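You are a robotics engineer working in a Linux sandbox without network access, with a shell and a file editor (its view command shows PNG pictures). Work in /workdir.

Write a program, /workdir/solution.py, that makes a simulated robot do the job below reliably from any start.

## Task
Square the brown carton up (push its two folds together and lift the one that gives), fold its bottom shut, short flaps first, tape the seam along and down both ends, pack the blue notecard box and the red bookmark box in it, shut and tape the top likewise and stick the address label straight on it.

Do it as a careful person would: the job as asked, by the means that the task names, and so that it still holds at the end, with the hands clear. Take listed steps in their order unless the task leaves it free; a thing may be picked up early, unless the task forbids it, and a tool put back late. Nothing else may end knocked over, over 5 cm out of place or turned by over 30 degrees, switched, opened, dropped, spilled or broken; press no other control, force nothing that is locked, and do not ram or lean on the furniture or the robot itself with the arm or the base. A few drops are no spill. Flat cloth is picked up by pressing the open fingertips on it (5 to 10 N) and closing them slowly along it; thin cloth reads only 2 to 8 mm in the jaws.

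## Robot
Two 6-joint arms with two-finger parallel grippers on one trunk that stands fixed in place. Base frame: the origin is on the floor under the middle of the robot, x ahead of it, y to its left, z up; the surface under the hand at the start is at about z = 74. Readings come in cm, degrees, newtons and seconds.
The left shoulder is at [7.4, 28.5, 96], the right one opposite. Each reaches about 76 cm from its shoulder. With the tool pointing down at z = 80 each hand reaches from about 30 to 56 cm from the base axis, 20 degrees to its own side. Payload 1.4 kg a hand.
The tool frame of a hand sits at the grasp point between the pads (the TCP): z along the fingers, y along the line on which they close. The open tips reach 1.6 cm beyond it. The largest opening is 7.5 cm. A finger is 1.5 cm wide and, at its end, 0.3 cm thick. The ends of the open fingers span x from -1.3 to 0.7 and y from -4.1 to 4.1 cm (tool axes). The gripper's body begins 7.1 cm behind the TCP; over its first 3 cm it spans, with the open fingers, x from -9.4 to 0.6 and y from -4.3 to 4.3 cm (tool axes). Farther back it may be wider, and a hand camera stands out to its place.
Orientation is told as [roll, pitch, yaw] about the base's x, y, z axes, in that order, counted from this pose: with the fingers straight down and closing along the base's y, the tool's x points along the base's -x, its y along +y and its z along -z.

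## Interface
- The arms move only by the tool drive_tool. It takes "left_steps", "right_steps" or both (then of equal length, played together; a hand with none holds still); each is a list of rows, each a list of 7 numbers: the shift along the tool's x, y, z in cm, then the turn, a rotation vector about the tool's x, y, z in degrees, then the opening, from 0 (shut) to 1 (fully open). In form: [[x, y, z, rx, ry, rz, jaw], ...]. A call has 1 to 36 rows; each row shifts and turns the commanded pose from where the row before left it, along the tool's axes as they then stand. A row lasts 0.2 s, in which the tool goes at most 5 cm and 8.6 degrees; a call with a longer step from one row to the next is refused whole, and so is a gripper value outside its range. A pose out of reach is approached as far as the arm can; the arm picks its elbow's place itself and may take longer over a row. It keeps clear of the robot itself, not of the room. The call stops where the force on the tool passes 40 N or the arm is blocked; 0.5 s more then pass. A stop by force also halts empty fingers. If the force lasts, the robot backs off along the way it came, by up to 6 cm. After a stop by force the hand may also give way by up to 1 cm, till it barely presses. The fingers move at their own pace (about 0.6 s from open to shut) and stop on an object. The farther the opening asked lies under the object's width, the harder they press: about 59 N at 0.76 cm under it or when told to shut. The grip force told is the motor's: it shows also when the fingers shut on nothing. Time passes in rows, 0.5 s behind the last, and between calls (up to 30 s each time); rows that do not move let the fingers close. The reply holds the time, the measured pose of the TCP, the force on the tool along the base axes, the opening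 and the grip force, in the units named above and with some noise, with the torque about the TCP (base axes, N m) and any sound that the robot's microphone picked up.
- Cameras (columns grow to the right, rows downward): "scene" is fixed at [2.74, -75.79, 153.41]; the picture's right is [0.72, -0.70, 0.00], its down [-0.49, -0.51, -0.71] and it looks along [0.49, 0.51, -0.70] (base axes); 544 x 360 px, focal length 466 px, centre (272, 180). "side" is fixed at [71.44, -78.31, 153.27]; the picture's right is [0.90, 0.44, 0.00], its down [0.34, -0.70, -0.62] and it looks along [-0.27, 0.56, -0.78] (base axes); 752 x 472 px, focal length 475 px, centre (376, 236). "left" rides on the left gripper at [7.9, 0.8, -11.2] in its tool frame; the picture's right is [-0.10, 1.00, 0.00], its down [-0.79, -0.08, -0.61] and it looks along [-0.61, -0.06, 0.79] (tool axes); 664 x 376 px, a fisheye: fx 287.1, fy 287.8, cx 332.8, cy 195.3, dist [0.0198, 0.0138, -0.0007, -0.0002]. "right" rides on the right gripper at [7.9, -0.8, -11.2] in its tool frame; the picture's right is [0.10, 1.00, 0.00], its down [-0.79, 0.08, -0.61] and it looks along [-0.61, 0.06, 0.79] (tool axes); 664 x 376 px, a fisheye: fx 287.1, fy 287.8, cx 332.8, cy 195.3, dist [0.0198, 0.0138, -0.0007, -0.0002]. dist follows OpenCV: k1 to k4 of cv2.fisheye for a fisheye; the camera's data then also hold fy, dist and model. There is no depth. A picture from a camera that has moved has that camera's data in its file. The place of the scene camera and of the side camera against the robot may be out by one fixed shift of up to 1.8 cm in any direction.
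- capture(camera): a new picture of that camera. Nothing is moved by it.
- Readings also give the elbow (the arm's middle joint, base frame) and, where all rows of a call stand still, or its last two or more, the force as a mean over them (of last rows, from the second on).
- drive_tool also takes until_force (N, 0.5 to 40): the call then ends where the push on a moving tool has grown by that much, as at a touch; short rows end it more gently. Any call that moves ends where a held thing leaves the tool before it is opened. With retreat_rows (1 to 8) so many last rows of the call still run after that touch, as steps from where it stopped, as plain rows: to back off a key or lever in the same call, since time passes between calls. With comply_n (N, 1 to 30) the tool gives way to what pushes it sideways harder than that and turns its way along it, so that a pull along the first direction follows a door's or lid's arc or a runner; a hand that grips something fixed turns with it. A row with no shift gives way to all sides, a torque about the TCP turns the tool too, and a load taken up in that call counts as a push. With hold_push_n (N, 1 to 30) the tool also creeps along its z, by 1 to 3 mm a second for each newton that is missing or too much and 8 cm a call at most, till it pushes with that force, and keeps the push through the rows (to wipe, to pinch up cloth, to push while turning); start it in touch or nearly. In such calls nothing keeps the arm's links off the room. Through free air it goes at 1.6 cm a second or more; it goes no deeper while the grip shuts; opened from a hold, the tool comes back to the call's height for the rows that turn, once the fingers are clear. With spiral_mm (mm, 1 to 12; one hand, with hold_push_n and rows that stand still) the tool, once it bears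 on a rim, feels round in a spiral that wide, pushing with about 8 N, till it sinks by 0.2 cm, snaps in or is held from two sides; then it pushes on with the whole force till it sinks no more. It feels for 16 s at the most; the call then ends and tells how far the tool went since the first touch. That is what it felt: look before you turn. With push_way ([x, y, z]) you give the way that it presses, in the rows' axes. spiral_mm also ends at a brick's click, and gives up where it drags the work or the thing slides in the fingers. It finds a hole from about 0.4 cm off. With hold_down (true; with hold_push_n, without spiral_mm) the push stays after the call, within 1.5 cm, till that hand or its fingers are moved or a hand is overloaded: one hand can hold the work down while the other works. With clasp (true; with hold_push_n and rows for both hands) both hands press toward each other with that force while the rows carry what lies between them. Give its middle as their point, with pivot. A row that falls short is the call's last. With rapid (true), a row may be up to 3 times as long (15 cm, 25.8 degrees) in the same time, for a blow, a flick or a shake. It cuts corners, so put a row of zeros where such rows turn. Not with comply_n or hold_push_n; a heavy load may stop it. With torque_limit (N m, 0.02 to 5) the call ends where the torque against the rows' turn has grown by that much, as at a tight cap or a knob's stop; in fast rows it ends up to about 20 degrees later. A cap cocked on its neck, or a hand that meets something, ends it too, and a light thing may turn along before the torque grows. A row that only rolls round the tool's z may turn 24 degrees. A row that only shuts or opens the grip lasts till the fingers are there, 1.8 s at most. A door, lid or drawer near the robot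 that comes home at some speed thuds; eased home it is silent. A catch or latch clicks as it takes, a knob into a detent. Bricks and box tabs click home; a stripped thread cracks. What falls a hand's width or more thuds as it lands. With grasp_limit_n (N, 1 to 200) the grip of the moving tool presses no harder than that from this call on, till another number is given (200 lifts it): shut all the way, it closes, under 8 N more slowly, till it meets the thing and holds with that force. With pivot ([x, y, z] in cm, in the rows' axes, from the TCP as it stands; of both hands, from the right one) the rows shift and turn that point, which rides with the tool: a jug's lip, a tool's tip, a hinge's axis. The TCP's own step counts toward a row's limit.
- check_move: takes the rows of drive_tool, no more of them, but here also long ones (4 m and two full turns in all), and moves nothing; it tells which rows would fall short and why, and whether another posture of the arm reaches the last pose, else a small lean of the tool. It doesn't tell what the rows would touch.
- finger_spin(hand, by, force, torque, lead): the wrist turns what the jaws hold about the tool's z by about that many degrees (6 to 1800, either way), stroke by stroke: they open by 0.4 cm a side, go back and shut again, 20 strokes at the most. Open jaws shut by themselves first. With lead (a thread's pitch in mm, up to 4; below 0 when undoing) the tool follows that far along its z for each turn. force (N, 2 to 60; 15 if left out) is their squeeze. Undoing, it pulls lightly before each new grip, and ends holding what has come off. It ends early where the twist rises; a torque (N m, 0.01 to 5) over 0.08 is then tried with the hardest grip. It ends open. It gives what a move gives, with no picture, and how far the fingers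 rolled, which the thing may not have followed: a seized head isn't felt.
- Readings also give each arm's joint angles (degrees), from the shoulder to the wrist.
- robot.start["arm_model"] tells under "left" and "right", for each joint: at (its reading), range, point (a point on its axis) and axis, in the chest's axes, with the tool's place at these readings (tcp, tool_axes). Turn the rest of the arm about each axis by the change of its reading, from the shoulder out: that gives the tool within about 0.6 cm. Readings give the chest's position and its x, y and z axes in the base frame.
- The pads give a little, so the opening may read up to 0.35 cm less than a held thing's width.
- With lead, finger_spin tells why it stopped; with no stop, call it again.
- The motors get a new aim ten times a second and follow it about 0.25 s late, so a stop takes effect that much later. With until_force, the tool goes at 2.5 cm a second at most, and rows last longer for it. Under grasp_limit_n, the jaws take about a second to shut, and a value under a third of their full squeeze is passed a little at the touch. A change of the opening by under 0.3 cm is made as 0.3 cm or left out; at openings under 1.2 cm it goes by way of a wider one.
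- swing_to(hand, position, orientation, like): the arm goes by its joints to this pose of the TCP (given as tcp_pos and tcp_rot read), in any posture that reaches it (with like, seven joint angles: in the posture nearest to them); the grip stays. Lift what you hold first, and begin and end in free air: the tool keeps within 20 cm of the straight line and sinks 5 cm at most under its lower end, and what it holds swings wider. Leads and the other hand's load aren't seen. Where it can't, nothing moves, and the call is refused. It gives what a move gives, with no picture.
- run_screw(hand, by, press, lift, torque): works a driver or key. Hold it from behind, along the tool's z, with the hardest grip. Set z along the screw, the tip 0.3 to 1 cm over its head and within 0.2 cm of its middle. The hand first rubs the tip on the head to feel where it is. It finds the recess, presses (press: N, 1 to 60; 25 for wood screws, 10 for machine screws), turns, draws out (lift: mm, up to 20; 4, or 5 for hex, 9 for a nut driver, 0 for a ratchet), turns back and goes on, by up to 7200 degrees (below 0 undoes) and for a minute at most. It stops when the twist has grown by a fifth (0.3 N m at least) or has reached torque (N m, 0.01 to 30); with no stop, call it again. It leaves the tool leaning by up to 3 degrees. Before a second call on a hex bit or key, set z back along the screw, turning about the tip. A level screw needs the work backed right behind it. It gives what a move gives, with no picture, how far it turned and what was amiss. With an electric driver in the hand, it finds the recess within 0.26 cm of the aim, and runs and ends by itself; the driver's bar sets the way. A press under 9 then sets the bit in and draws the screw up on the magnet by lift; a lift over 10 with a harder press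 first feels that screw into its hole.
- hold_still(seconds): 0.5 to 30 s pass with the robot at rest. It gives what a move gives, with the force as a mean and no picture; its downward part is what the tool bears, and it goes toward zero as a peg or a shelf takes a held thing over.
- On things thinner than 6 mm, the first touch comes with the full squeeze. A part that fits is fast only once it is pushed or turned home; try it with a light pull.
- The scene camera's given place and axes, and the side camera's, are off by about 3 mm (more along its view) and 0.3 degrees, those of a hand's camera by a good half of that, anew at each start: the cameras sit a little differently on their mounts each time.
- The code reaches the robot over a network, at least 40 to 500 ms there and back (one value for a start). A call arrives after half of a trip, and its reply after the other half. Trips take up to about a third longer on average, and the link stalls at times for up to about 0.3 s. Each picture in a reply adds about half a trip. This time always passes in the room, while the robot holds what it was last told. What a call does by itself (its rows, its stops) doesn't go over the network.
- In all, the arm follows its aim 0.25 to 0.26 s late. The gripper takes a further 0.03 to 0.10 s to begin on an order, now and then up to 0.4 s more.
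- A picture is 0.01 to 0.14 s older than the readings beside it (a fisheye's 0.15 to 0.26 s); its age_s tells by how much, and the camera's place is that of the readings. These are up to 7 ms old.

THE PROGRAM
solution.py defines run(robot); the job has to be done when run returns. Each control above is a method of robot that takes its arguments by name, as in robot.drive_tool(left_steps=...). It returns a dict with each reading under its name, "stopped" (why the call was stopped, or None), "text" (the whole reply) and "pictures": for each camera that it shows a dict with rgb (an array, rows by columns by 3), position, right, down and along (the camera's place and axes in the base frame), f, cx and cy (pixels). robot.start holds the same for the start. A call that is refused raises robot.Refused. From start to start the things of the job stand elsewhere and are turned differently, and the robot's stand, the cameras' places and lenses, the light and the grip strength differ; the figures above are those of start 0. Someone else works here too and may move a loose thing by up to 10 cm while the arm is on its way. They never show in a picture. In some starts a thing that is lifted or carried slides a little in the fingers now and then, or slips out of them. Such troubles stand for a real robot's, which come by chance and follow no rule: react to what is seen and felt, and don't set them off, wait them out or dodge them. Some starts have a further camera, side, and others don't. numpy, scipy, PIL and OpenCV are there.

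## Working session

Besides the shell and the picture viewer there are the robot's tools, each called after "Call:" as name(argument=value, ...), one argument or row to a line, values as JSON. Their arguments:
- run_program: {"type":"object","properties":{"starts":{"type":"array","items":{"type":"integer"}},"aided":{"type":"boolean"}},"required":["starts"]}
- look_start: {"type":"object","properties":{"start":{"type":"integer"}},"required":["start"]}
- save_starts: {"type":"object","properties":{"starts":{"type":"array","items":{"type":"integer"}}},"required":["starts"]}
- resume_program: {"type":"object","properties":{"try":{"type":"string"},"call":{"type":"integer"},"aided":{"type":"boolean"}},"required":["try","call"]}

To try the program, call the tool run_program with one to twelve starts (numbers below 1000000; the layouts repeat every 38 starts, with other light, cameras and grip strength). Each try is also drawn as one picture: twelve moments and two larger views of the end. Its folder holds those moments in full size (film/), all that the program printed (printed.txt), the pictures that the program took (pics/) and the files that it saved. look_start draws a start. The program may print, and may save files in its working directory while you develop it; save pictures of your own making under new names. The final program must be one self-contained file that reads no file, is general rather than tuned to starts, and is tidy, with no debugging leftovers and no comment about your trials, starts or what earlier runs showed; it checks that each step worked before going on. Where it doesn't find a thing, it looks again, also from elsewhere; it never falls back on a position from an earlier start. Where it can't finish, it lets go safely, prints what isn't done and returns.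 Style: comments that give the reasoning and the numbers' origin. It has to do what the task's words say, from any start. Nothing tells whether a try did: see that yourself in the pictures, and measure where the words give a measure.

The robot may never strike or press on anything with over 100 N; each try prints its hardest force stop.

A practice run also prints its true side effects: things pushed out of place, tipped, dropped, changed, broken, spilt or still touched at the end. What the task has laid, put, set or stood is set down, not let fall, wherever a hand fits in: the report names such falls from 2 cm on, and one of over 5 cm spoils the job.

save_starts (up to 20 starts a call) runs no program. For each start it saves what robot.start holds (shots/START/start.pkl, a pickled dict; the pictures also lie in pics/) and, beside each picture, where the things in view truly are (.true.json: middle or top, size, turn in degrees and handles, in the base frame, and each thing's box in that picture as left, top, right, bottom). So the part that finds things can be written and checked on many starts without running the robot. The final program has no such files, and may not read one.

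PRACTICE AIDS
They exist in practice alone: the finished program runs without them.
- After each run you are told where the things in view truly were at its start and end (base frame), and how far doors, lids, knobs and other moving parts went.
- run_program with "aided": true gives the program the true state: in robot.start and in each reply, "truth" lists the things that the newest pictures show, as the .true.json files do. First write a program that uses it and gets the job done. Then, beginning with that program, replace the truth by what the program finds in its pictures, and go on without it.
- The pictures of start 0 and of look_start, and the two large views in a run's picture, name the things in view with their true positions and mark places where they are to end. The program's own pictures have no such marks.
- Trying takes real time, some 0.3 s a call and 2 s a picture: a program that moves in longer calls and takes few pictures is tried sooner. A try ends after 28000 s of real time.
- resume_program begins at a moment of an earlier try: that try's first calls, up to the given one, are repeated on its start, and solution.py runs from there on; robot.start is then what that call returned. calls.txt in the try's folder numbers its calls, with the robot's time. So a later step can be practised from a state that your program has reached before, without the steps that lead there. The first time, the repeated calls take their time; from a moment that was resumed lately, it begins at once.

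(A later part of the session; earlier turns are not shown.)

```bash
cd /workdir && cat src/60_square.py src/75_turn.py
```

```text
# ---------------------------------------------------------------- squaring the carton up

# Up to this corner angle the right fold lies low enough to be met along the table.
NEARLY_FLAT = 10


def opened(flat, corner):
    """The lying tube at another corner angle, its lower wall where it was."""
    return lying_carton(flat.place + level(flat.yaw) * WIDTH / 2 * (cos(flat.corner) - cos(corner)), flat.yaw, corner)


# Ways to hold the hands at the folds: the slant against the carton's length, and the roll. Slanted,
# the left hand has its body on the side away from the wall that is going to rise before it.
AT_FOLDS = {"left": [(180, -90), (180, 90), (155, 90), (205, -90)], "right": list(product((-20, 0, 20), (90, -90)))}


def on_fold(flat, hand, style, corner, push=0.0, lift=2.0):
    """The left fingertips against the left fold; the right fold in the notch of the right ones.

    The right hand pushes along the short wall, which keeps the fold in the notch, and lifts it with
    the 2 N that the four creases take.
    """
    d, lower = level(flat.yaw), flat.walls()[0][3]
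    out, onwards = Z * sin(corner) - d * cos(corner), Z * cos(corner) + d * sin(corner)
    force, (slant, roll) = lift * onwards - push * out, style
    if hand == "left":
        turn = pointing(flat.yaw + slant, np.interp(corner, (40, 80), (33, 38)), roll)
        return tips_at(lower + d * LENGTH / 2, turn, 0, -d * (force @ d) - (2 + 0.1 * push) * Z)
    tilt = np.interp(corner, (30, 70, 90, 120), (35, 52, 45, 30))
    return tips_at(lower - d * LENGTH / 2 + (WIDTH - 0.1) * out, pointing(flat.yaw + slant, tilt, roll), 0.13, force)


def together(poses):
    """From a list of both hands' aims to each hand's list."""
    return {hand: [pose[hand] for pose in poses] for hand in poses[0]}


def beside_fold(flat, hand, style, height):
    aim = on_fold(flat, hand, style, flat.corner * (flat.corner > NEARLY_FLAT))
    return Aim(aim.place + level(flat.yaw) * (2 if hand == "left" else -2) + height * Z, aim.turn, aim.jaw)


def ease_at_fold(work, flat, hand, style):
    way = [beside_fold(flat, hand, style, height) for height in (0, 5)]
    way += [on_fold(flat, hand, style, corner) for corner in ((30, 70, 90, 115, 140) if hand == "right" else ())]
    return min(work.ease(flat, **{hand: way}), work.over_table(way[0].tip) - 1)


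def leaning_wall(flat):
    """The left wall with its flaps when the tube is leant over farthest."""
    (middle, *_), (along, *_), (inward, *_) = opened(flat, 140).walls()
    return Box(middle, np.c_[along, inward, cross(along, inward)], vec(WIDTH / 2, CARD / 2, CREASE[0] + FLAP[0]))


def square_up(work, push):
    arms, flat, d = work.arms, work.carton, level(work.carton.yaw)
    styles = {hand: choose("square the carton up", AT_FOLDS[hand],
                           lambda style: ease_at_fold(work, flat, hand, style)) for hand in HANDS}

    def ways(steps, hands=HANDS):
        return {hand: [on_fold(flat, hand, styles[hand], *step) for step in steps] for hand in hands}

    def corner_felt():
        span = arms.measured("right").tip - arms.measured("left").tip + LENGTH * d
        return np.degrees(np.arctan2(span[2], -span @ d))

    work.travel(**{hand: beside_fold(flat, hand, styles[hand], 5) for hand in HANDS})
    # The tips slide up to the folds on the table, so that they meet both layers.
    arms.move(step=1.5, **{hand: replace(beside_fold(flat, hand, styles[hand], -0.1), force=-2 * Z) for hand in HANDS})
    arms.move(step=0.7, **ways([(flat.corner, 2, 0)] if flat.corner > NEARLY_FLAT else [(0, 2, -2), (0, 12, -2)]))
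    # The flat carton buckles at about 14 N, and then takes less and less.
    steps = [(3, 12, 0), (7, push, 0.5), (15, push, 1), (25, 11, 2), (40, 8, 2), (55, 6, 2), (70, 5, 2)]
    # Short of upright, the tube would slide off to the left as soon as that hand leaves.
    for lift in (1.5, 4, 7):
        arms.move(step=0.8, turn=3, **ways([step for step in steps if step[0] > corner_felt() - 3] + [(90, 6, lift)]))
        if corner_felt() > 86:
            break
    # The soft left arm has given way a little, and the tube with it.
    flat = flat.slid(np.clip((arms.measured("left").tip - arms.aim["left"].tip) @ d, 0, 2) * d)
    work.note(opened(flat, corner_felt()))
    check(work.carton.corner > 86, "the folds do not give")
    arms.move(left=beside_fold(opened(flat, FLAT), "left", styles["left"], 2), **ways([(93, 7, 1.5)], ["right"]))
    work.rest("left")
    # The creases spring back by about 50 degrees, so the tube is leant over as far as it goes.
    arms.move(step=0.8, turn=3, **ways([(100, 7, 1.5), (115, 6, 1.5), (128, 4, 1.5), (140, 3, 1.5), (130, 1, 0),
                                        (115, 0, 0), (100, 0, 0)], ["right"]))
    arms.move(right=arms.aim["right"].shifted(5 * Z))
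    work.note(opened(flat, 80))


def tipped(place, yaw, angle, corner):
    """The tube with its near end raised from lying (0 degrees) to standing (90)."""
    d = level(yaw)
    return Carton(place, turned(d * angle) @ np.c_[d, Z, cross(d, Z)], corner)


def raising(lying, standing):
    """The carton on its way from lying to standing, 2.5 cm clear of the table."""
    way = []
    for k in np.linspace(0, 1, 7):
        place = lying.place + k * (standing.place - lying.place)
        place[2] = TABLE + 2.5 + (standing.place[2] - TABLE) * sin(90 * k) + (lying.place[2] - TABLE) * cos(90 * k)
        way.append(replace(tipped(place, lying.yaw + k * wrap(standing.yaw - lying.yaw), 90 * k, lying.corner),
                           upper=lying.upper))
    return way


# Ways to pinch a flap for raising: the hand, its slant off the tube's axis, its droop, and how far
# along the flap it goes towards its own side.
PINCHES = [("left", 55, 20, 0), ("left", 55, 35, 5), ("left", 70, 35, 5), ("right", 55, 20, 0)]


def pinching_long(carton, pinch, lying, jaw=0):
    """On the uppermost flap at the near end, from the hand's own side.

    As far as the tube is lying, the fingers droop against the flap, to keep the hand off the trunk.
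    That leaves the flap bent out by 8 degrees, which the standing pose allows for.
    """
    (hand, slant, droop, along), (d, n, u) = pinch, carton.turn.T
    side, droop = d if hand == "left" else -d, 8 + lying * (droop - 8)
    point = carton.walls()[0][2] - (CREASE[2] + FLAP[2] - 2.5) * u + along * side
    return tips_at(point, axes((u * cos(droop) - n * sin(droop)) * cos(slant) - side * sin(slant), side), jaw)


def taking_long(lying, pinch):
    on = pinching_long(lying, pinch, 1, 0.5)
    return [on.shifted(1.5 * Z - 5 * lying.turn[:, 2]), on]


def room_to_pinch(work, lying):
    return roomiest(PINCHES, lambda pinch: work.ease(lying, **{pinch[0]: taking_long(lying, pinch)}))[1]


def standing_way(pinch, lying, standing):
    """Aims for: the open fingers off the flap, on it, the raising, setting down, drawing off."""
    poses = raising(lying, standing)
    way = [pinching_long(pose, pinch, k) for pose, k in zip(poses, np.linspace(1, 0, len(poses)))]
    last = way[-1].shifted(-2.6 * Z)
    return [*taking_long(lying, pinch), *way, last, replace(last, jaw=0.5).backed(6)]


def stand_up(work, place_for):
    """Raise the lying tube by a long flap and stand it at place_for(work, a further rating)."""
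    if room_to_pinch(work, work.carton) < -0.3:
        slide(work, "raise the carton", product(work.edge + np.arange(9, 28, 2), range(-28, -2, 3), range(70, 120, 10)),
              lambda tube: [room_to_pinch(work, tube) + 0.5])
    arms, lying = work.arms, work.carton

    def pinch_for(standing):
        def rate(pinch):
            way = standing_way(pinch, lying, standing)
            # Where the flap is taken is not up to the place, so that counts only where it is tight.
            yield 3 * work.ease(without=["carton"], **{pinch[0]: way[:3]}) + 2
            yield work.ease(without=["carton"], **{pinch[0]: way[3:]})

        return roomiest(PINCHES, rate)

    standing = place_for(work, lambda place: (work.passage(raising(lying, place)), pinch_for(place)[1]))
    pinch = pinch_for(standing)[0]
    hand, (off, on, *way, down, away) = pinch[0], standing_way(pinch, lying, standing)
    work.travel(**{hand: off})
    arms.move(**{hand: on})
    check(0.05 < arms.grip(hand, 0) < 1, "the fingers have missed the flap")
    arms.load[hand] = Load(1.0, (lying.place - on.place) @ on.turn)
    arms.move(turn=5, **{hand: way})
    arms.move(step=1, **{hand: down})
    arms.load[hand] = Load()
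    arms.grip(hand, 0.5)
    arms.move(**{hand: away})
    # The lower long wall is now the near one.
    work.note(replace(standing, corner=180 - lying.corner))


def pressing(carton, spots, force=0.0, before=None):
    """Shut fingertips on spots on top of the carton. The table holds it back with half of their force."""
    aims, top = {}, carton.box().corners()[:, 2].max() - 0.2
    for hand, (spot, turn) in spots.items():
        point = carton.place + carton.turn @ spot
        pull = np.zeros(3) if before is None else point - before.place - before.turn @ spot
        pull = 0.5 * pull / max(np.linalg.norm(pull), 0.3)
        aims[hand] = tips_at(vec(*point[:2], top), turn, 0, force * (pull - Z))
    return aims


def sliding(carton, goal, share=1.0):
    change = vec(*(goal.place - carton.place)[:2], wrap(goal.yaw - carton.yaw))
    return [carton.slid(k * change) for k in np.linspace(0, share, 7)]


def drags(carton, goal):
    """Ways to drag the carton towards the goal: one hand can only shift it, two can also turn it.

    The pads' rubber touches only while the fingers tilt by under 30 degrees, and the pull adds a few.
    """
    single = [(sliding(carton, goal), {"right": (np.zeros(3), pointing(20, tilt))}) for tilt in (10, 24)]
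    double, inside = [], np.abs(carton.box().half - 2.8)
    for share, far, across, tilt in product((1, 0.6, 0.3), (13, 9), (90, 115, 65, 140), (18, 24)):
        way = sliding(carton, goal, share)
        spot = np.clip(far * level(across) @ way[3].turn, -inside, inside)
        double.append((way, {"left": (spot, pointing(-50, tilt)), "right": (-spot, pointing(35, 20))}))
    if abs(wrap(goal.yaw - carton.yaw)) < 1:
        return single + double
    return double + drags(carton, laid(carton, *goal.place[:2], carton.yaw))[:2]


def drag(work, goal):
    """Drag the flat or the shut carton towards the goal."""
    arms, carton = work.arms, work.carton

    def rate(choice):
        yield work.passage(choice[0]) + 1
        yield work.ease(carton, **together([pressing(pose, choice[1]) for pose in choice[0]]))

    way, spots = choose("drag the carton", drags(carton, goal), rate)
    work.travel(**{hand: aim.shifted(5 * Z) for hand, aim in pressing(carton, spots).items()})
    # Slowly, as the arms are stiff along their fingers and the carton may not lie quite flat.
    check(arms.move(step=0.6, **together([pressing(carton, spots, force) for force in (0, 6)])),
          "the carton does not lie flat")
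    arms.move(step=1, **together([pressing(pose, spots, 6, before) for before, pose in zip(way, way[1:])]))
    # Friction holds the soft arms back by a centimetre or two, which is added to their aims.
    arms.move(step=1, **{hand: arms.aim[hand].shifted((arms.aim[hand].tip - arms.measured(hand).tip) * (1, 1, 0))
                         for hand in spots})
    arms.move(**{hand: [aim, aim.shifted(6 * Z)] for hand, aim in pressing(way[-1], spots).items()})
    work.note(way[-1])


def bring_flat(work):
    """Drag the flat carton to where both hands can square it up and one can then raise it."""
    def rooms_at(flat):
        tube = opened(flat, 80)
        yield work.gap_round(flat) + 1
        yield min(apart(leaning_wall(flat), box) for box in work.boxes("table", "carton")) + 0.5
        yield work.over_table(flat.place) - 3
        for hand in HANDS:
            yield roomiest(AT_FOLDS[hand], partial(ease_at_fold, work, flat, hand), ample=3)[1]
        # A tube that lies too near the trunk to be raised can still be slid off between both hands.
        yield max(room_to_pinch(work, tube) + 1, min(1.5, least(rooms_to_clasp(work, [tube, tube]))))

    def rate(goal):
        yield work.passage(sliding(flat, goal)) + 1
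        yield from rooms_at(goal)

    for drags_left in range(5, -1, -1):
        flat = work.find(work.carton, work.look_at("right", work.carton.place, 38) + work.picture(*work.eyes.fixed))
        now = least(rooms_at(flat))
        if now > 0.3 * drags_left or not drags_left:
            return
        spots = product(work.edge + np.arange(6, 30, 2.5), range(-34, -8, 3), (*range(60, 125, 10), flat.yaw))
        goal, room = best_place(flat, spots, rate, ample=3)
        if now > room - 0.8:
            return
        drag(work, goal)


# ---------------------------------------------------------------- turning the carton over

# Ways to set a hand against an end wall: its slant off the wall's normal, the side that it comes
# from (0: the shut end, 90: the near long wall), and its roll. In all, the idle finger clears the carton.
CLASPS = [(*way, roll) for way in ((40, 60), (40, 75), (40, 45), (50, 60), (50, 75), (30, 60), (30, 75), (30, 45),
                                   (30, 20), (30, 0), (40, 0)) for roll in (90, 270)]
# The wrists follow the tipping carton only this far. The table then turns it on between the pads.
FOLLOWED = 60


def clasping(carton, hand, style, force=0.0, off=0.0):
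    """Only the pads have much friction, so the open jaws straddle the corner and one pad's edge presses."""
    (slant, around, roll), (d, n, u) = style, carton.turn.T
    around += max(0, np.degrees(np.arccos(min(1, u[2]))) - FOLLOWED)
    out, whence = d if hand == "left" else -d, u * cos(around) + n * sin(around)
    turn = axes(-out * cos(slant) - whence * sin(slant), whence) @ turned(Z * roll)
    pad = -np.sign(whence @ turn[:, 1]) * OPENING / 2 * Y
    point = carton.place + 4 * n + out * ((LENGTH + CARD) / 2 + off)
    return replace(tips_at(point - turn @ pad, turn, 1, -force * out), contact=TIP + pad)


def at_foot(tube, hand, style, force=0.0, off=0.0):
    """Shut fingertips low against a short wall, clear of it if it overhangs, and of the table, on which they would jam."""
    (slant, roll), side = style, 1 if hand == "left" else -1
    out, tilt = side * level(tube.yaw), 38 + max(0, side * (tube.corner - 90))
    point = tube.walls()[0][3] + out * (LENGTH / 2 + off) + 1.5 * Z
    return tips_at(point, pointing(heading(-out) + slant, tilt, roll), 0, -force * out)


def clasp_style(work, hand, poses):
    """The best way for that hand to press on the carton, as a function like the two above, and the room left."""
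    def rate(style):
        way = [style(pose) for pose in poses]
        ends = [style(pose, off=2.5) for pose in (poses[0], poses[-1])]
        return min(work.ease(without=["carton"], **{hand: way + ends}), work.ease(poses[0], **{hand: way[0]}))

    # Unless an end is shut, a squeeze anywhere but at the foot would shear the lying tube.
    firm = max(*poses[0].upper, *poses[0].lower) > 80
    pressing, styles = (clasping, CLASPS) if firm else (at_foot, [(0, 90), (0, -90), (-25, 90), (25, -90)])
    return roomiest((partial(pressing, hand=hand, style=style) for style in styles), rate)


def rooms_to_clasp(work, poses):
    yield work.passage(poses)
    for hand in HANDS[::-1]:
        yield clasp_style(work, hand, poses)[1]


def clasp(work, poses):
    """Take the carton between both hands through the poses."""
    arms, styles = work.arms, {hand: clasp_style(work, hand, poses)[0] for hand in HANDS}

    def both(carton, force=0.0, off=0.0):
        return {hand: styles[hand](carton, force=force, off=off) for hand in HANDS}

    work.travel(**both(poses[0], 0, 2.5))
    # It weighs 1 N; 8 N gives friction to spare and leaves the walls flat.
    arms.move(step=1, **together([both(poses[0], force) for force in (0, 8)]))
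    arms.move(step=1, turn=3, **together([both(pose, 8) for pose in poses]))
    arms.move(step=1, **together([both(poses[-1]), both(poses[-1], 0, 2.5)]))
    work.note(poses[-1])


def laying(standing):
    """The carton on its way from standing on its open flaps to lying with them towards the robot.

    It is turned in the air, set on the far flap's edge, and laid over that edge.
    """
    way = [standing]
    for angle, away, clear in ((0, 0, 1.5), (15, 0, 1.5), (30, -1, 1.5), (45, -2, 1.5), (FOLLOWED, -3, 0.5),
                               (70, -1, 0), (80, 1, 0), (90, 3, -0.2)):
        pose = tipped(standing.place + away * level(standing.yaw - 90), standing.yaw, angle - 90, 90)
        way.append(replace(pose, upper=SHUT,
                           place=pose.place + (TABLE + clear - np.concatenate(replace(pose, upper=SHUT).parts())[:, 2].min()) * Z))
    return way


def slide(work, what, spots, rate):
    """Slide the carton between both hands to the nearest of the spots that suits."""
    def rooms_at(place):
        yield work.over_table(place.box().corners()) + 3
        yield work.gap_round(place) + 1
        yield from rate(place)
        yield from (room + 0.5 for room in rooms_to_clasp(work, sliding(work.carton, place)))

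    clasp(work, sliding(work.carton, choose_place(what, work.carton, spots, rooms_at)))
    work.inspect()


def lay_down(work):
    """Slide the carton to where both hands can tip it over and one can then raise it, and tip it."""
    def rate(standing):
        way = laying(standing)
        yield from rooms_to_clasp(work, way)
        yield room_to_pinch(work, way[-1])

    for enough in (1.5, 0.5):
        if least(rate(work.carton)) < enough:
            slide(work, "tip the carton over", product(work.edge + np.arange(9, 28, 3), range(-22, 0, 4), (95, 85, 105)), rate)
    standing = work.carton
    clasp(work, laying(standing))
    check(work.inspect(otherwise=[standing]).turn[2, 1] > 0.9, "the carton has not tipped over")
```

```bash
cd /workdir && cat src/70_tape.py src/90_job.py
```

```text
# ---------------------------------------------------------------- taping

# In the gun's frame: the roller that presses the tape on.
ROLLER, ROLLER_RADIUS = vec(14.25, -5.15, 0), 1.1
# From the carton's middle to the roller's, when it runs on an end wall.
ON_WALL = (LENGTH + CARD) / 2 + ROLLER_RADIUS


def gun_on(carton, along, up, lean):
    """The gun with its roller so far along and above the seam's middle, its handle leaning ahead."""
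    d = level(carton.yaw)
    nose, back = -Z * cos(lean) - d * sin(lean), Z * sin(lean) - d * cos(lean)
    turn = np.c_[nose, back, cross(nose, back)]
    return replace(GUN, place=top_of(carton) + along * d + up * Z - turn @ ROLLER, turn=turn)


def rolling(carton, grip, steps):
    """Aims for steps of: along, up, lean, push along, push down."""
    return [grip.aim(gun_on(carton, along, up, lean), 0, ahead * level(carton.yaw) - down * Z, ROLLER)
            for along, up, lean, ahead, down in steps]


# The tape sticks from about 3.5 N on, and the joints' friction takes 1.5 N of each push. Round an edge
# the roller goes through the air; if it skips 5 cm of the way, the strip breaks off.
AT_THE_WALL = (-ON_WALL, -5, -35)
UP_THE_WALL = ((*AT_THE_WALL, 5.5, 0), (-ON_WALL, -2.2, -30, 5.5, 0))
OVER_THE_EDGE = ((-ON_WALL, -1.5, -25, 2, 0), (-ON_WALL, 1.3, -15, 0, -1), (-9.6, 1.3, -5, 0, 0))
ONTO_THE_TOP = (OVER_THE_EDGE[-1], (-9.6, 1.1, 0, 0, 7), (-4, 1.1, 10, 1, 7))
ALONG_THE_TOP = ((2, 1.1, 20, 1, 8), (8, 1.1, 30, 1, 8), (9.5, 1.1, 32, 1, 7))
PAST_THE_END = ((10, 1.1, 33, 0, 1), (12.2, 1.1, 35, 0.5, 0))
ROUND_THE_END = (PAST_THE_END[-1], (12.4, -1.9, 44, 0, 1))
# On this wall the blade touches the tape once the gun leans by less than 40 degrees.
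DOWN_THE_WALL = ((ON_WALL, -1.9, 47, -5, 2), (ON_WALL, -4, 48, -5, 2), (ON_WALL, -5.5, 48, -5, 2))
CUTTING = ((ON_WALL, -5.5, 40, -5, 0), (ON_WALL, -5.5, 32, -5, 0), (13.5, -5.5, 25, -3, 0), (16, -4, 25, 0, 0))
# A free length of 10 cm tears off at the blade.
TEARING = ((15, 7, 25, 0, 0),)
BEFORE_THE_WALL = (-16, -5, -35, 0, 0)
# Back over the carton, not past it: beside it the table may end.
GOING_BACK = ((15, 4, 25, 0, 0), (8, 4, 25, 0, 0), (0, 4, 15, 0, 0), (-9, 4, -5, 0, 0), (-15, 3, -20, 0, 0),
              (-16, -1, -30, 0, 0), BEFORE_THE_WALL)
FIRST_HALF = UP_THE_WALL + OVER_THE_EDGE + ONTO_THE_TOP
SECOND_HALF = ALONG_THE_TOP + PAST_THE_END + ROUND_THE_END + DOWN_THE_WALL + CUTTING + TEARING + GOING_BACK


def steadying(carton, hold, force=0.0):
    """The shut left fingers on the far flap, clear of the tape, against the gun's push on the last wall."""
    along, towards, tilt, roll = hold
    return tips_at(top_of(carton) + carton.turn @ vec(along, -5.3, 0.1), pointing(towards, tilt, roll), 0, -force * Z)


HOLDS = list(product((5, 7), (-105, -90), (72, 80), (-80, -45, 0)))
HOLDING_FORCE = 13
ACROSS_SEAM = (180, 50)


def hold_for(work, carton):
    """The best way for the left hand to steady the carton while the gun passes, and the room left."""
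    arms, load = work.arms, TAPING.load(GUN)
    way = rolling(carton, TAPING, SECOND_HALF)
    gun_arm = arms.commanded_balls("right", way, load)
    handle_end = vec([aim.place + aim.turn @ load.balls[0, :3] for aim in way])

    def rate(hold):
        steady = steadying(carton, hold, HOLDING_FORCE)
        yield slack(arms.joints("left", steady.shifted(4 * Z))) - 2
        yield work.ease(replace(carton, upper=SHUT), without=[GUN.name], loads={"right": load}, right=way, left=steady)
        # The robot lets the right fingers come no nearer than 5.2 cm to the left elbow.
        yield gap_between(arms.commanded_balls("left", [steady]), gun_arm).min() - 5.2
        # The handle swings out towards the left forearm, and meets it 10.4 cm from the middle of its widest part.
        left = Posture(arms.mount["left"], arms.joints("left", steady))
        yield np.linalg.norm(handle_end - (0.85 * left.forearm_root + 0.15 * left.knuckle), axis=1).min() - 10.4

    return roomiest(HOLDS, rate, 2.5)


def roll_on(work, grip, steps, holding):
    """Take the gun through the steps while the left hand takes up its push. Returns what was heard."""
    arms, d = work.arms, level(work.carton.yaw)
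    arms.heard = ""
    # One call a step: the arms then catch up with their aims, and the roller cuts no corners.
    for aim in rolling(work.carton, grip, steps):
        arms.move(step=1, turn=4, right=aim, left=replace(holding, force=holding.force - 0.5 * (aim.force @ d) * d))
    return arms.heard


def roller_along(work, grip):
    gun = grip.held(GUN, work.arms.measured("right"))
    return (gun.place + gun.turn @ ROLLER - work.carton.place) @ level(work.carton.yaw)


def caught_up(work, grip, steps):
    """The steps, farther on by what the roller is behind the first: the tape's pull holds the soft arm back."""
    lag = np.clip(steps[0][0] - roller_along(work, grip), 0, 1.2)
    return [(along + lag, *rest) for along, *rest in steps]


def follow_wall(work, grip):
    """The push may have slid the carton along; the roller shows where its wall now is."""
    work.note(work.carton.slid((roller_along(work, grip) + ON_WALL) * level(work.carton.yaw)))


def lay_tape(work, grip, pressing, hold):
    """Lay one strip from end wall to end wall. Tape that sticks and unwinds is heard to rip."""
    arms = work.arms
    # Only the table's friction, a quarter of this force at worst, holds the carton against the roller.
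    pressing = replace(pressing, force=-22 * Z)
    for push in (5.5, 7):
        heard = roll_on(work, grip, [(*AT_THE_WALL, force, 0) for force in (1, push)], pressing)
        follow_wall(work, grip)
        if "rip" in heard:
            break
    roll_on(work, grip, UP_THE_WALL, pressing)
    follow_wall(work, grip)
    roll_on(work, grip, OVER_THE_EDGE, pressing)
    roll_on(work, grip, caught_up(work, grip, ONTO_THE_TOP), pressing)
    check(roller_along(work, grip) > -8, "the roller has not got onto the top")
    # From here on the tape holds the flaps down, and the left hand makes way for the gun.
    arms.move(left=[replace(pressing, force=np.zeros(3)), pressing.backed(6)])
    beside, steady = steadying(work.carton, hold), steadying(work.carton, hold, HOLDING_FORCE)
    work.travel(GUN.name, left=beside.shifted(4 * Z))
    arms.move(step=1, left=[beside, steady])
    roll_on(work, grip, ALONG_THE_TOP, steady)
    roll_on(work, grip, [*caught_up(work, grip, ALONG_THE_TOP[-1:]), *PAST_THE_END], steady)
    roll_on(work, grip, [*caught_up(work, grip, ROUND_THE_END), *DOWN_THE_WALL], steady)
    if "snap" not in roll_on(work, grip, CUTTING, steady):
        roll_on(work, grip, TEARING, steady)
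    back = rolling(work.carton, grip, GOING_BACK)
    arms.move(right=back, left=[beside] + [beside.backed(3).shifted(2 * Z)] * (len(back) - 1))


def tape_seam(work):
    arms, hold = work.arms, hold_for(work, work.carton)[0]
    open_on, pressing = on_both_longs(work.carton, ACROSS_SEAM, 4, 35, 0), shutting(work.carton, ACROSS_SEAM, 4)
    grip = pick(work, "right", GUN.name, lambda gun: TAPING)
    work.travel(left=open_on.shifted(5 * Z))
    arms.move(step=1, left=[open_on, *pressing])
    work.note(replace(work.carton, upper=SHUT))
    parked, (ready,) = work.things[GUN.name], rolling(work.carton, grip, [BEFORE_THE_WALL])
    arms.move(step=1, right=grip.aim(parked).shifted(LOW * Z))
    carry(work, "right", GUN.name, skimming(work, "right", GUN, grip, grip.aim(parked), ready))
    grip = seated(work, "right", GUN, grip)
    lay_tape(work, grip, pressing[-1], hold)
    carry(work, "right", GUN.name, skimming(work, "right", GUN, grip, grip.aim(parked), arms.aim["right"])[::-1])
    put(work, "right", parked, seated(work, "right", GUN, grip))


def bare_share(views, middle, way, steps):
    """The share of those steps along a face's middle line at which there is seen to be no tape.

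    Against the card beside it, the tape is redder by 0.25 and yellower by 0.6 in log colour; where it
    glares it is pinker by 0.15 instead. Pixels that are overexposed or whiter than the card tell nothing.
    """
    across = np.arange(-6, 6.1, 0.25)
    points = middle + steps[:, None, None] * way[0] + across[:, None] * cross(*way)
    votes = np.zeros(len(steps))
    for view in views:
        colours, free = view.sample(points)
        hues, sides = -np.diff(tint_and_light(colours)[0], axis=-1), free & (np.abs(across) > 4)
        sharpness = (unit(view.place - middle) @ way[1] - 0.25) * view.focal[0] / np.linalg.norm(view.place - middle)
        if sharpness > 0 and sides.sum() > 10:
            redder, yellower = np.moveaxis(hues - np.median(hues[sides], axis=0), -1, 0)
            taped = (redder > 0.08) | (yellower > 0.25) | (redder - yellower > 0.09)
            vote = np.where(taped, 2, -1.0 * (colours.max(axis=-1) < 245) * (yellower > -0.12))
            votes += sharpness * (vote * free)[:, np.abs(across) < 0.8].sum(axis=1)
    return (votes < 0).mean()


def gaps_in_tape(work):
    """The shares that lack tape: of the seam, and of the first 4 cm down each end wall."""
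    carton, top, d = work.carton, top_of(work.carton), level(work.carton.yaw)
    ends = [(top + out * (LENGTH + CARD) / 2, out) for out in (d, -d)]
    views = [view for hand, (edge, out) in zip(HANDS, ends) for view in work.look_at(hand, edge, 20, (45, 60), out)]
    views += work.picture(*work.eyes.fixed)
    return [bare_share(views, top, (d, Z), np.arange(-10, 10, 0.25)),
            *(bare_share(views, edge, (-Z, out), np.arange(1.2, 4, 0.2)) for edge, out in ends)]


# ---------------------------------------------------------------- the job

def free_hands(work):
    """After a mishap: put back what a hand still carries, let go of all else, and draw the hands back."""
    arms = work.arms
    for hand in HANDS:
        now, (thing, grip) = arms.measured(hand), work.carried.get(hand, (None, None))
        if thing and abs(arms.width(hand) - grip.width) < 0.7:
            now.jaw = 0
        else:
            if thing:
                fallen = grip.held(thing, now)
                work.note(laid(thing, *fallen.place[:2], fallen.yaw))
            work.unload(hand)
            now.jaw = min(1, now.jaw + 0.2) if arms.width(hand) > 0.1 else 0
            arms.move(options={"grasp_limit_n": 200}, **{hand: now})
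        ways = (now.backed(back).shifted(up * Z) for back, up in ((5, 3), (0, 7), (5, 0), (2, 1), (0, 0)))
        arms.move(step=1.5, **{hand: next((aim for aim in ways if slack(arms.joints(hand, aim)) > 1), now)})
    for hand in sorted(HANDS, key=work.carried.__contains__):
        if hand in work.carried:
            thing, grip = work.carried[hand]
            work.travel(thing.name, **{hand: grip.aim(thing).shifted(5 * Z)})
            put(work, hand, thing, seated(work, hand, thing, grip))
        work.rest(hand)


def recover(work):
    """Free the hands, and look for what they had carried."""
    carried = [(hand, thing.name) for hand, (thing, _) in work.carried.items()]
    free_hands(work)
    for hand, name in carried:
        # The carton is light and may have been knocked aside.
        work.inspect()
        work.look_for(hand, name)


def persist(work, step, *arguments, tries=5):
    """Each step goes by where things were last seen, so after a mishap it is simply taken again."""
    for done in range(tries):
        try:
            if done:
                recover(work)
            return step(work, *arguments)
        except Failed as failure:
            if done == tries - 1:
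                raise
            print(f"Trying again: {failure}")


def attempt(work, action, *arguments):
    """For an action that is followed by a look at the carton, which shows what a mishap has left."""
    try:
        action(work, *arguments)
    except Failed as failure:
        print(f"Looking again: {failure}")
        free_hands(work)


def square(work):
    for push in (17, 24):
        attempt(work, bring_flat)
        attempt(work, square_up, push)
        if work.inspect(corner=12, otherwise=[opened(work.carton, FLAT)]).corner > 65:
            return
    raise Failed("the carton does not stay open")


def closing_spots(work):
    return product(work.edge + np.arange(10, 30, 2), range(-26, -3, 2), (130, 124, 118, 135))


def rooms_to_tape(work, carton, drift=(0, 0, 0)):
    yield work.ease(replace(carton, upper=SHUT), without=[GUN.name], loads={"right": TAPING.load(GUN)},
                    right=rolling(carton, TAPING, FIRST_HALF + SECOND_HALF))
    yield hold_for(work, carton.slid(drift))[1] - 0.5


def closing_place(work, also, on_flaps):
    """A place for the standing carton at which it can be folded and taped."""
    def rate(carton):
        # On its flaps it slides easily, and the folding pushes it a little towards the right arm.
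        shut, taping = replace(carton, upper=SHUT), rooms_to_tape(work, carton, on_flaps * vec(-1, -1, -4))
        yield 2 * work.over_table(carton.box().corners()) + 2
        yield work.gap_round(carton, GUN.name)
        yield next(taping)
        yield work.ease(shut, right=on_both_shorts(carton)) + 1
        yield from (short_style(work, hand, carton, carton)[1] for hand in HANDS)
        yield from (long_style(work, carton, hand)[1] + 0.5 * (hand == "right") for hand in HANDS)
        yield from taping
        if on_flaps:
            yield from (clasp_style(work, hand, [shut])[1] + 1.5 for hand in HANDS)
        yield from also(carton)

    usual = standing_carton((41 if on_flaps else 44, -17), 130, on_flaps)
    return choose_place("close the carton", usual, closing_spots(work), rate)


def erect(work, place_for):
    lying = work.carton
    attempt(work, stand_up, place_for)
    check(work.inspect(corner=12, otherwise=[lying]).turn[2, 2] > 0.9, "the carton does not stand")


def close_shorts(work, on_flaps):
    found = work.carton
    goal = found if on_flaps else closing_place(work, lambda place: [work.passage(sliding(found, place))], False)
    attempt(work, fold_shorts, goal)
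    # From above, a flap inside the carton shows its angle only to some 20 degrees.
    felt, seen = work.carton.upper, work.inspect(corner=8, flaps=(8, 8, 3, 3)).upper
    upper = np.where(np.abs(seen - felt) < (35, 35, 0, 0), felt, seen)
    check(work.note(replace(work.carton, upper=upper)).upper[:2].min() > 65, "the short flaps have not gone in")


def close_longs(work):
    attempt(work, fold_longs)
    folded = [replace(work.carton, upper=AJAR * (1, 1, *which)) for which in ((1, 1), (1, 0), (0, 1))]
    check(work.inspect(flaps=(2, 2, 6, 6), otherwise=folded).upper[2:].min() > 25, "a long flap has sprung back")


def tape(work):
    for strips in range(4):
        ready_gun(work)
        if work.carton.upper[NEAR] > 80:
            work.inspect()
            # Glare can hide a quarter of the tape on the seam; a strip that breaks off leaves an end bare too.
            if np.less(gaps_in_tape(work), (0.35, 0.15, 0.15)).all():
                return
            # Without the tape the flaps may have risen again.
            work.note(replace(work.carton, upper=AJAR))
        check(strips < 3, "the tape does not stick")
        if least(rooms_to_tape(work, work.carton)) < -0.4:
            # The carton has been pushed away from its place.
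            attempt(work, slide, "tape the carton", closing_spots(work), partial(rooms_to_tape, work))
            check(least(rooms_to_tape(work, work.inspect()), -3) > -3, "there is no room to tape the carton")
        tape_seam(work)


STEPS = (("finding the things", survey),
         ("moving the tape gun aside", clear_gun),
         ("making room", clear_goods),
         ("squaring the carton up", square),
         ("standing it bottom up", erect, partial(closing_place, on_flaps=True)),
         ("folding the bottom's short flaps", close_shorts, True),
         ("folding the bottom's long flaps", close_longs),
         ("taping the bottom", tape),
         ("tipping the carton over", lay_down),
         ("standing it upright", erect, packing_place),
         *((f"packing the {good.name}", pack, good) for good in GOODS),
         ("folding the top's short flaps", close_shorts, False),
         ("folding the top's long flaps", close_longs),
         ("taping the top", tape),
         ("sticking the label on", stick_label),
         ("pressing the label down", press_label),
         ("putting the tape gun back", return_gun),
         ("checking the label", check_label))


def run(robot):
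    work = Work(robot)
    for done, (_, step, *arguments) in enumerate(STEPS):
        try:
            persist(work, step, *arguments)
        except Exception as failure:
            # Whatever it was, the hands still have to let go.
            print(f"Stopped: {failure}. Not done: {', '.join(what for what, *_ in STEPS[done:])}.")
            break
    try:
        free_hands(work)
    except (Failed, robot.Refused) as failure:
        print(f"The hands are not clear: {failure}.")
```

```bash
cd /workdir && cat /tmp/k7.py; cat dev/all.sh; cat dev/ed.py
```

```text
import sys; sys.path.insert(0,'/workdir/dev')
from data import *
import core,re,glob
G=dict(vars(core)); exec(open('/workdir/dev/harness.py').read(),G)
def info(r,h,cmd):
    out=[]
    for name,(p,R) in (('read',(vec(r[h+'_tcp_pos']),lib.rpy2R(r[h+'_tcp_rot']))),('cmd',(cmd.place,cmd.turn))):
        q=joints_for(BELIEVED[h],p,R); P=Posture(BELIEVED[h],q); c,rad=P.balls(hand_balls(0))
        own=np.linspace(P.shoulder,P.elbow,12); own=np.r_[own,[P.root-3*Z]]
        D=np.linalg.norm(c[10:,None]-own,axis=-1)-rad[10:,None]; i,j=np.unravel_index(D.argmin(),D.shape)
        T=TRUNK[0].distance(c[2:])-rad[2:]
        out.append(f'{name} {p.round()} q{q.round()} own {D.min():.1f} b{i+10}-{j} trunk {T.min():.1f} b{T.argmin()+2}')
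    return ' | '.join(out)
import lib
for d in sorted(glob.glob('/workdir/runs/0[89]*')+glob.glob('/workdir/runs/1*')):
    try: t=open(d+'/log.txt').read()
    except: continue
    ev=re.findall(r"#(\d+) SHORT (\w+) hand.*?row (\d+).*would meet the robot's body; short by ([\d.]+)",t)
    if not ev: continue
    run,s=re.findall(r'(\d+)_start(\d+)',d)[0]
    try: X=G['states'](int(run),s)
    except Exception as e: continue
    for n,h,row,by in ev[:9]:
        if int(n) not in X: continue
        _,r,T,off,stt=X[int(n)]; D=G['thaw'](stt)
        print(run,s,n,h[0],'row',row,by,re.sub(' +',' ',info(r,h,D[1]['command'][h])))
cd /workdir
python3 -u dev/mock.py $(seq 0 2 37) > /tmp/m0.txt & python3 -u dev/mock.py $(seq 1 2 37) > /tmp/m1.txt; wait
sort -n /tmp/m0.txt /tmp/m1.txt | sed -E 's/ [0-9]+r [0-9]+p//; s/take the @[-0-9,]+=0.4#5\/[0-9]+s/LS/' | awk 'NF>4' | cut -c1-300
import glob
def _f(f): return glob.glob(f'/workdir/src/{f}*.py')[0] if f[:2].isdigit() else f
def sub(f,a,b,n=1):
    f=_f(f); s=open(f).read(); assert a in s,(f,a); open(f,'w').write(s.replace(a,b,n))
def cut(f,a,b,new):
    """replace from the text a up to (not including) the text b (None: the end)"""
    f=_f(f); s=open(f).read(); i=s.index(a); j=len(s) if b is None else s.index(b,i); open(f,'w').write(s[:i]+new+s[j:])
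```

```bash
cd /workdir && cat src/00_head.py; grep -n "ABOVE_FINGERS\|gaps_to\|\.balls(" src/*.py dev/*.py | grep -v "^dev/core.py"
```

```text
"""Square a flat carton up, close and tape its bottom, pack it, close and tape its top, label it.

Lengths are in cm, angles in degrees, forces in N, all in the robot's base frame.
"""
import re
from contextlib import suppress
from copy import copy
from dataclasses import dataclass, field, replace
from functools import cached_property, lru_cache, partial
from itertools import combinations, product

import cv2
import numpy as np
from scipy.optimize import least_squares
from scipy.spatial.transform import Rotation

X, Y, Z = np.eye(3)
HANDS = ("left", "right")
TABLE = 74.0


class Failed(Exception):
    """A step did not work; the message says what was missing."""


class Slipped(Failed):
    """What a hand carried has left its fingers."""


# ---------------------------------------------------------------- geometry

def vec(*values):
    return np.array(values if len(values) > 1 else values[0], float)


def unit(v):
    return vec(v) / np.linalg.norm(v)


def cross(a, b):
    """As numpy's, which is slow for the many small arrays that the planning goes through."""
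    return a[..., (1, 2, 0)] * b[..., (2, 0, 1)] - a[..., (2, 0, 1)] * b[..., (1, 2, 0)]


def sin(degrees):
    return np.sin(np.radians(degrees))


def cos(degrees):
    return np.cos(np.radians(degrees))


def wrap(degrees, period=360):
    return (degrees + period / 2) % period - period / 2


def heading(v):
    return np.degrees(np.arctan2(v[1], v[0]))


def level(degrees):
    """The level direction with that heading."""
    return vec(cos(degrees), sin(degrees), 0)


def turned(turn):
    """The matrix of a rotation vector given in degrees."""
    return Rotation.from_rotvec(vec(turn), degrees=True).as_matrix()


def turn_of(matrix):
    return Rotation.from_matrix(matrix).as_rotvec(degrees=True)


def axes(z, x):
    """Tool axes with z along the fingers and x as near to the given x as can be."""
    z = unit(z)
    x = unit(x - z * (z @ x))
    return np.c_[x, cross(z, x), z]


DOWN = np.diag([-1.0, 1.0, -1.0])


def pointing(towards, tilt, roll=0):
    """Fingers tilted from straight down towards a heading; at roll 0 the camera is behind them."""
    return turned(Z * towards) @ turned(-Y * tilt) @ DOWN @ turned(Z * roll)


@dataclass
class Box:
    centre: np.ndarray
    axes: np.ndarray
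    half: np.ndarray

    def distance(self, points):
        out = np.abs((points - self.centre) @ self.axes) - self.half
        return np.linalg.norm(np.maximum(out, 0), axis=-1) + np.minimum(out.max(axis=-1), 0)

    def corners(self):
        signs = vec([(x, y, z) for x in (-1, 1) for y in (-1, 1) for z in (-1, 1)])
        return self.centre + (signs * self.half) @ self.axes.T


def on_table(place, yaw, size):
    return Box(vec(place[0], place[1], TABLE + size[2] / 2), turned(Z * yaw), vec(size) / 2)


src/10_arm.py:119:ABOVE_FINGERS = 32
src/10_arm.py:122:def gaps_to(balls, boxes):
src/10_arm.py:308:        return Posture(self.mount[hand], q).balls(np.r_[in_hand, (load or self.load[hand]).balls])
src/10_arm.py:314:        return Posture(BELIEVED[hand], q).balls(hand_balls(0))
src/10_arm.py:318:        balls, other = self.balls(hand, q, jaw), other_than(hand)
src/10_arm.py:319:        return np.r_[gaps_to(balls, boxes), [gap_between(balls, self.balls(other, self.joints(other)))]]
src/10_arm.py:337:            centres, radii = self.balls(hand, q, max(aim.jaw or 0 for aim in way), (loads or {}).get(hand))
src/10_arm.py:339:            room = min(room, gaps_to(balls[-1], boxes).min(),
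src/10_arm.py:340:                       gaps_to((centres[:, :ABOVE_FINGERS], radii[:ABOVE_FINGERS] - 2), touched).min())
src/20_eyes.py:77:            centres, radii = self.arms.balls(hand, joints, self.arms.reading(hand).jaw)
src/40_room.py:214:        twin, radii = self.arms.balls(other, self.arms.joints(other))
dev/gaps.py:8:        q=a.joints(h,m); c,r=a.balls(h,q); B=[*((k,t.box()) for k,t in w.things.items()),('table',w.table),('trunk',TRUNK[0]),('mast',TRUNK[1])]
dev/harness.py:117:        c,r=a.balls(h,q,max(x.jaw or 0 for x in way),(loads or {}).get(h)); B.append((c,r))
dev/harness.py:123:            g=b.distance(c[:,:ABOVE_FINGERS])-r[:ABOVE_FINGERS]+2; i,j=np.unravel_index(g.argmin(),g.shape); o.append((g.min(),f'{h[0]}b{j}~{n[:7]}@{i}'))
```

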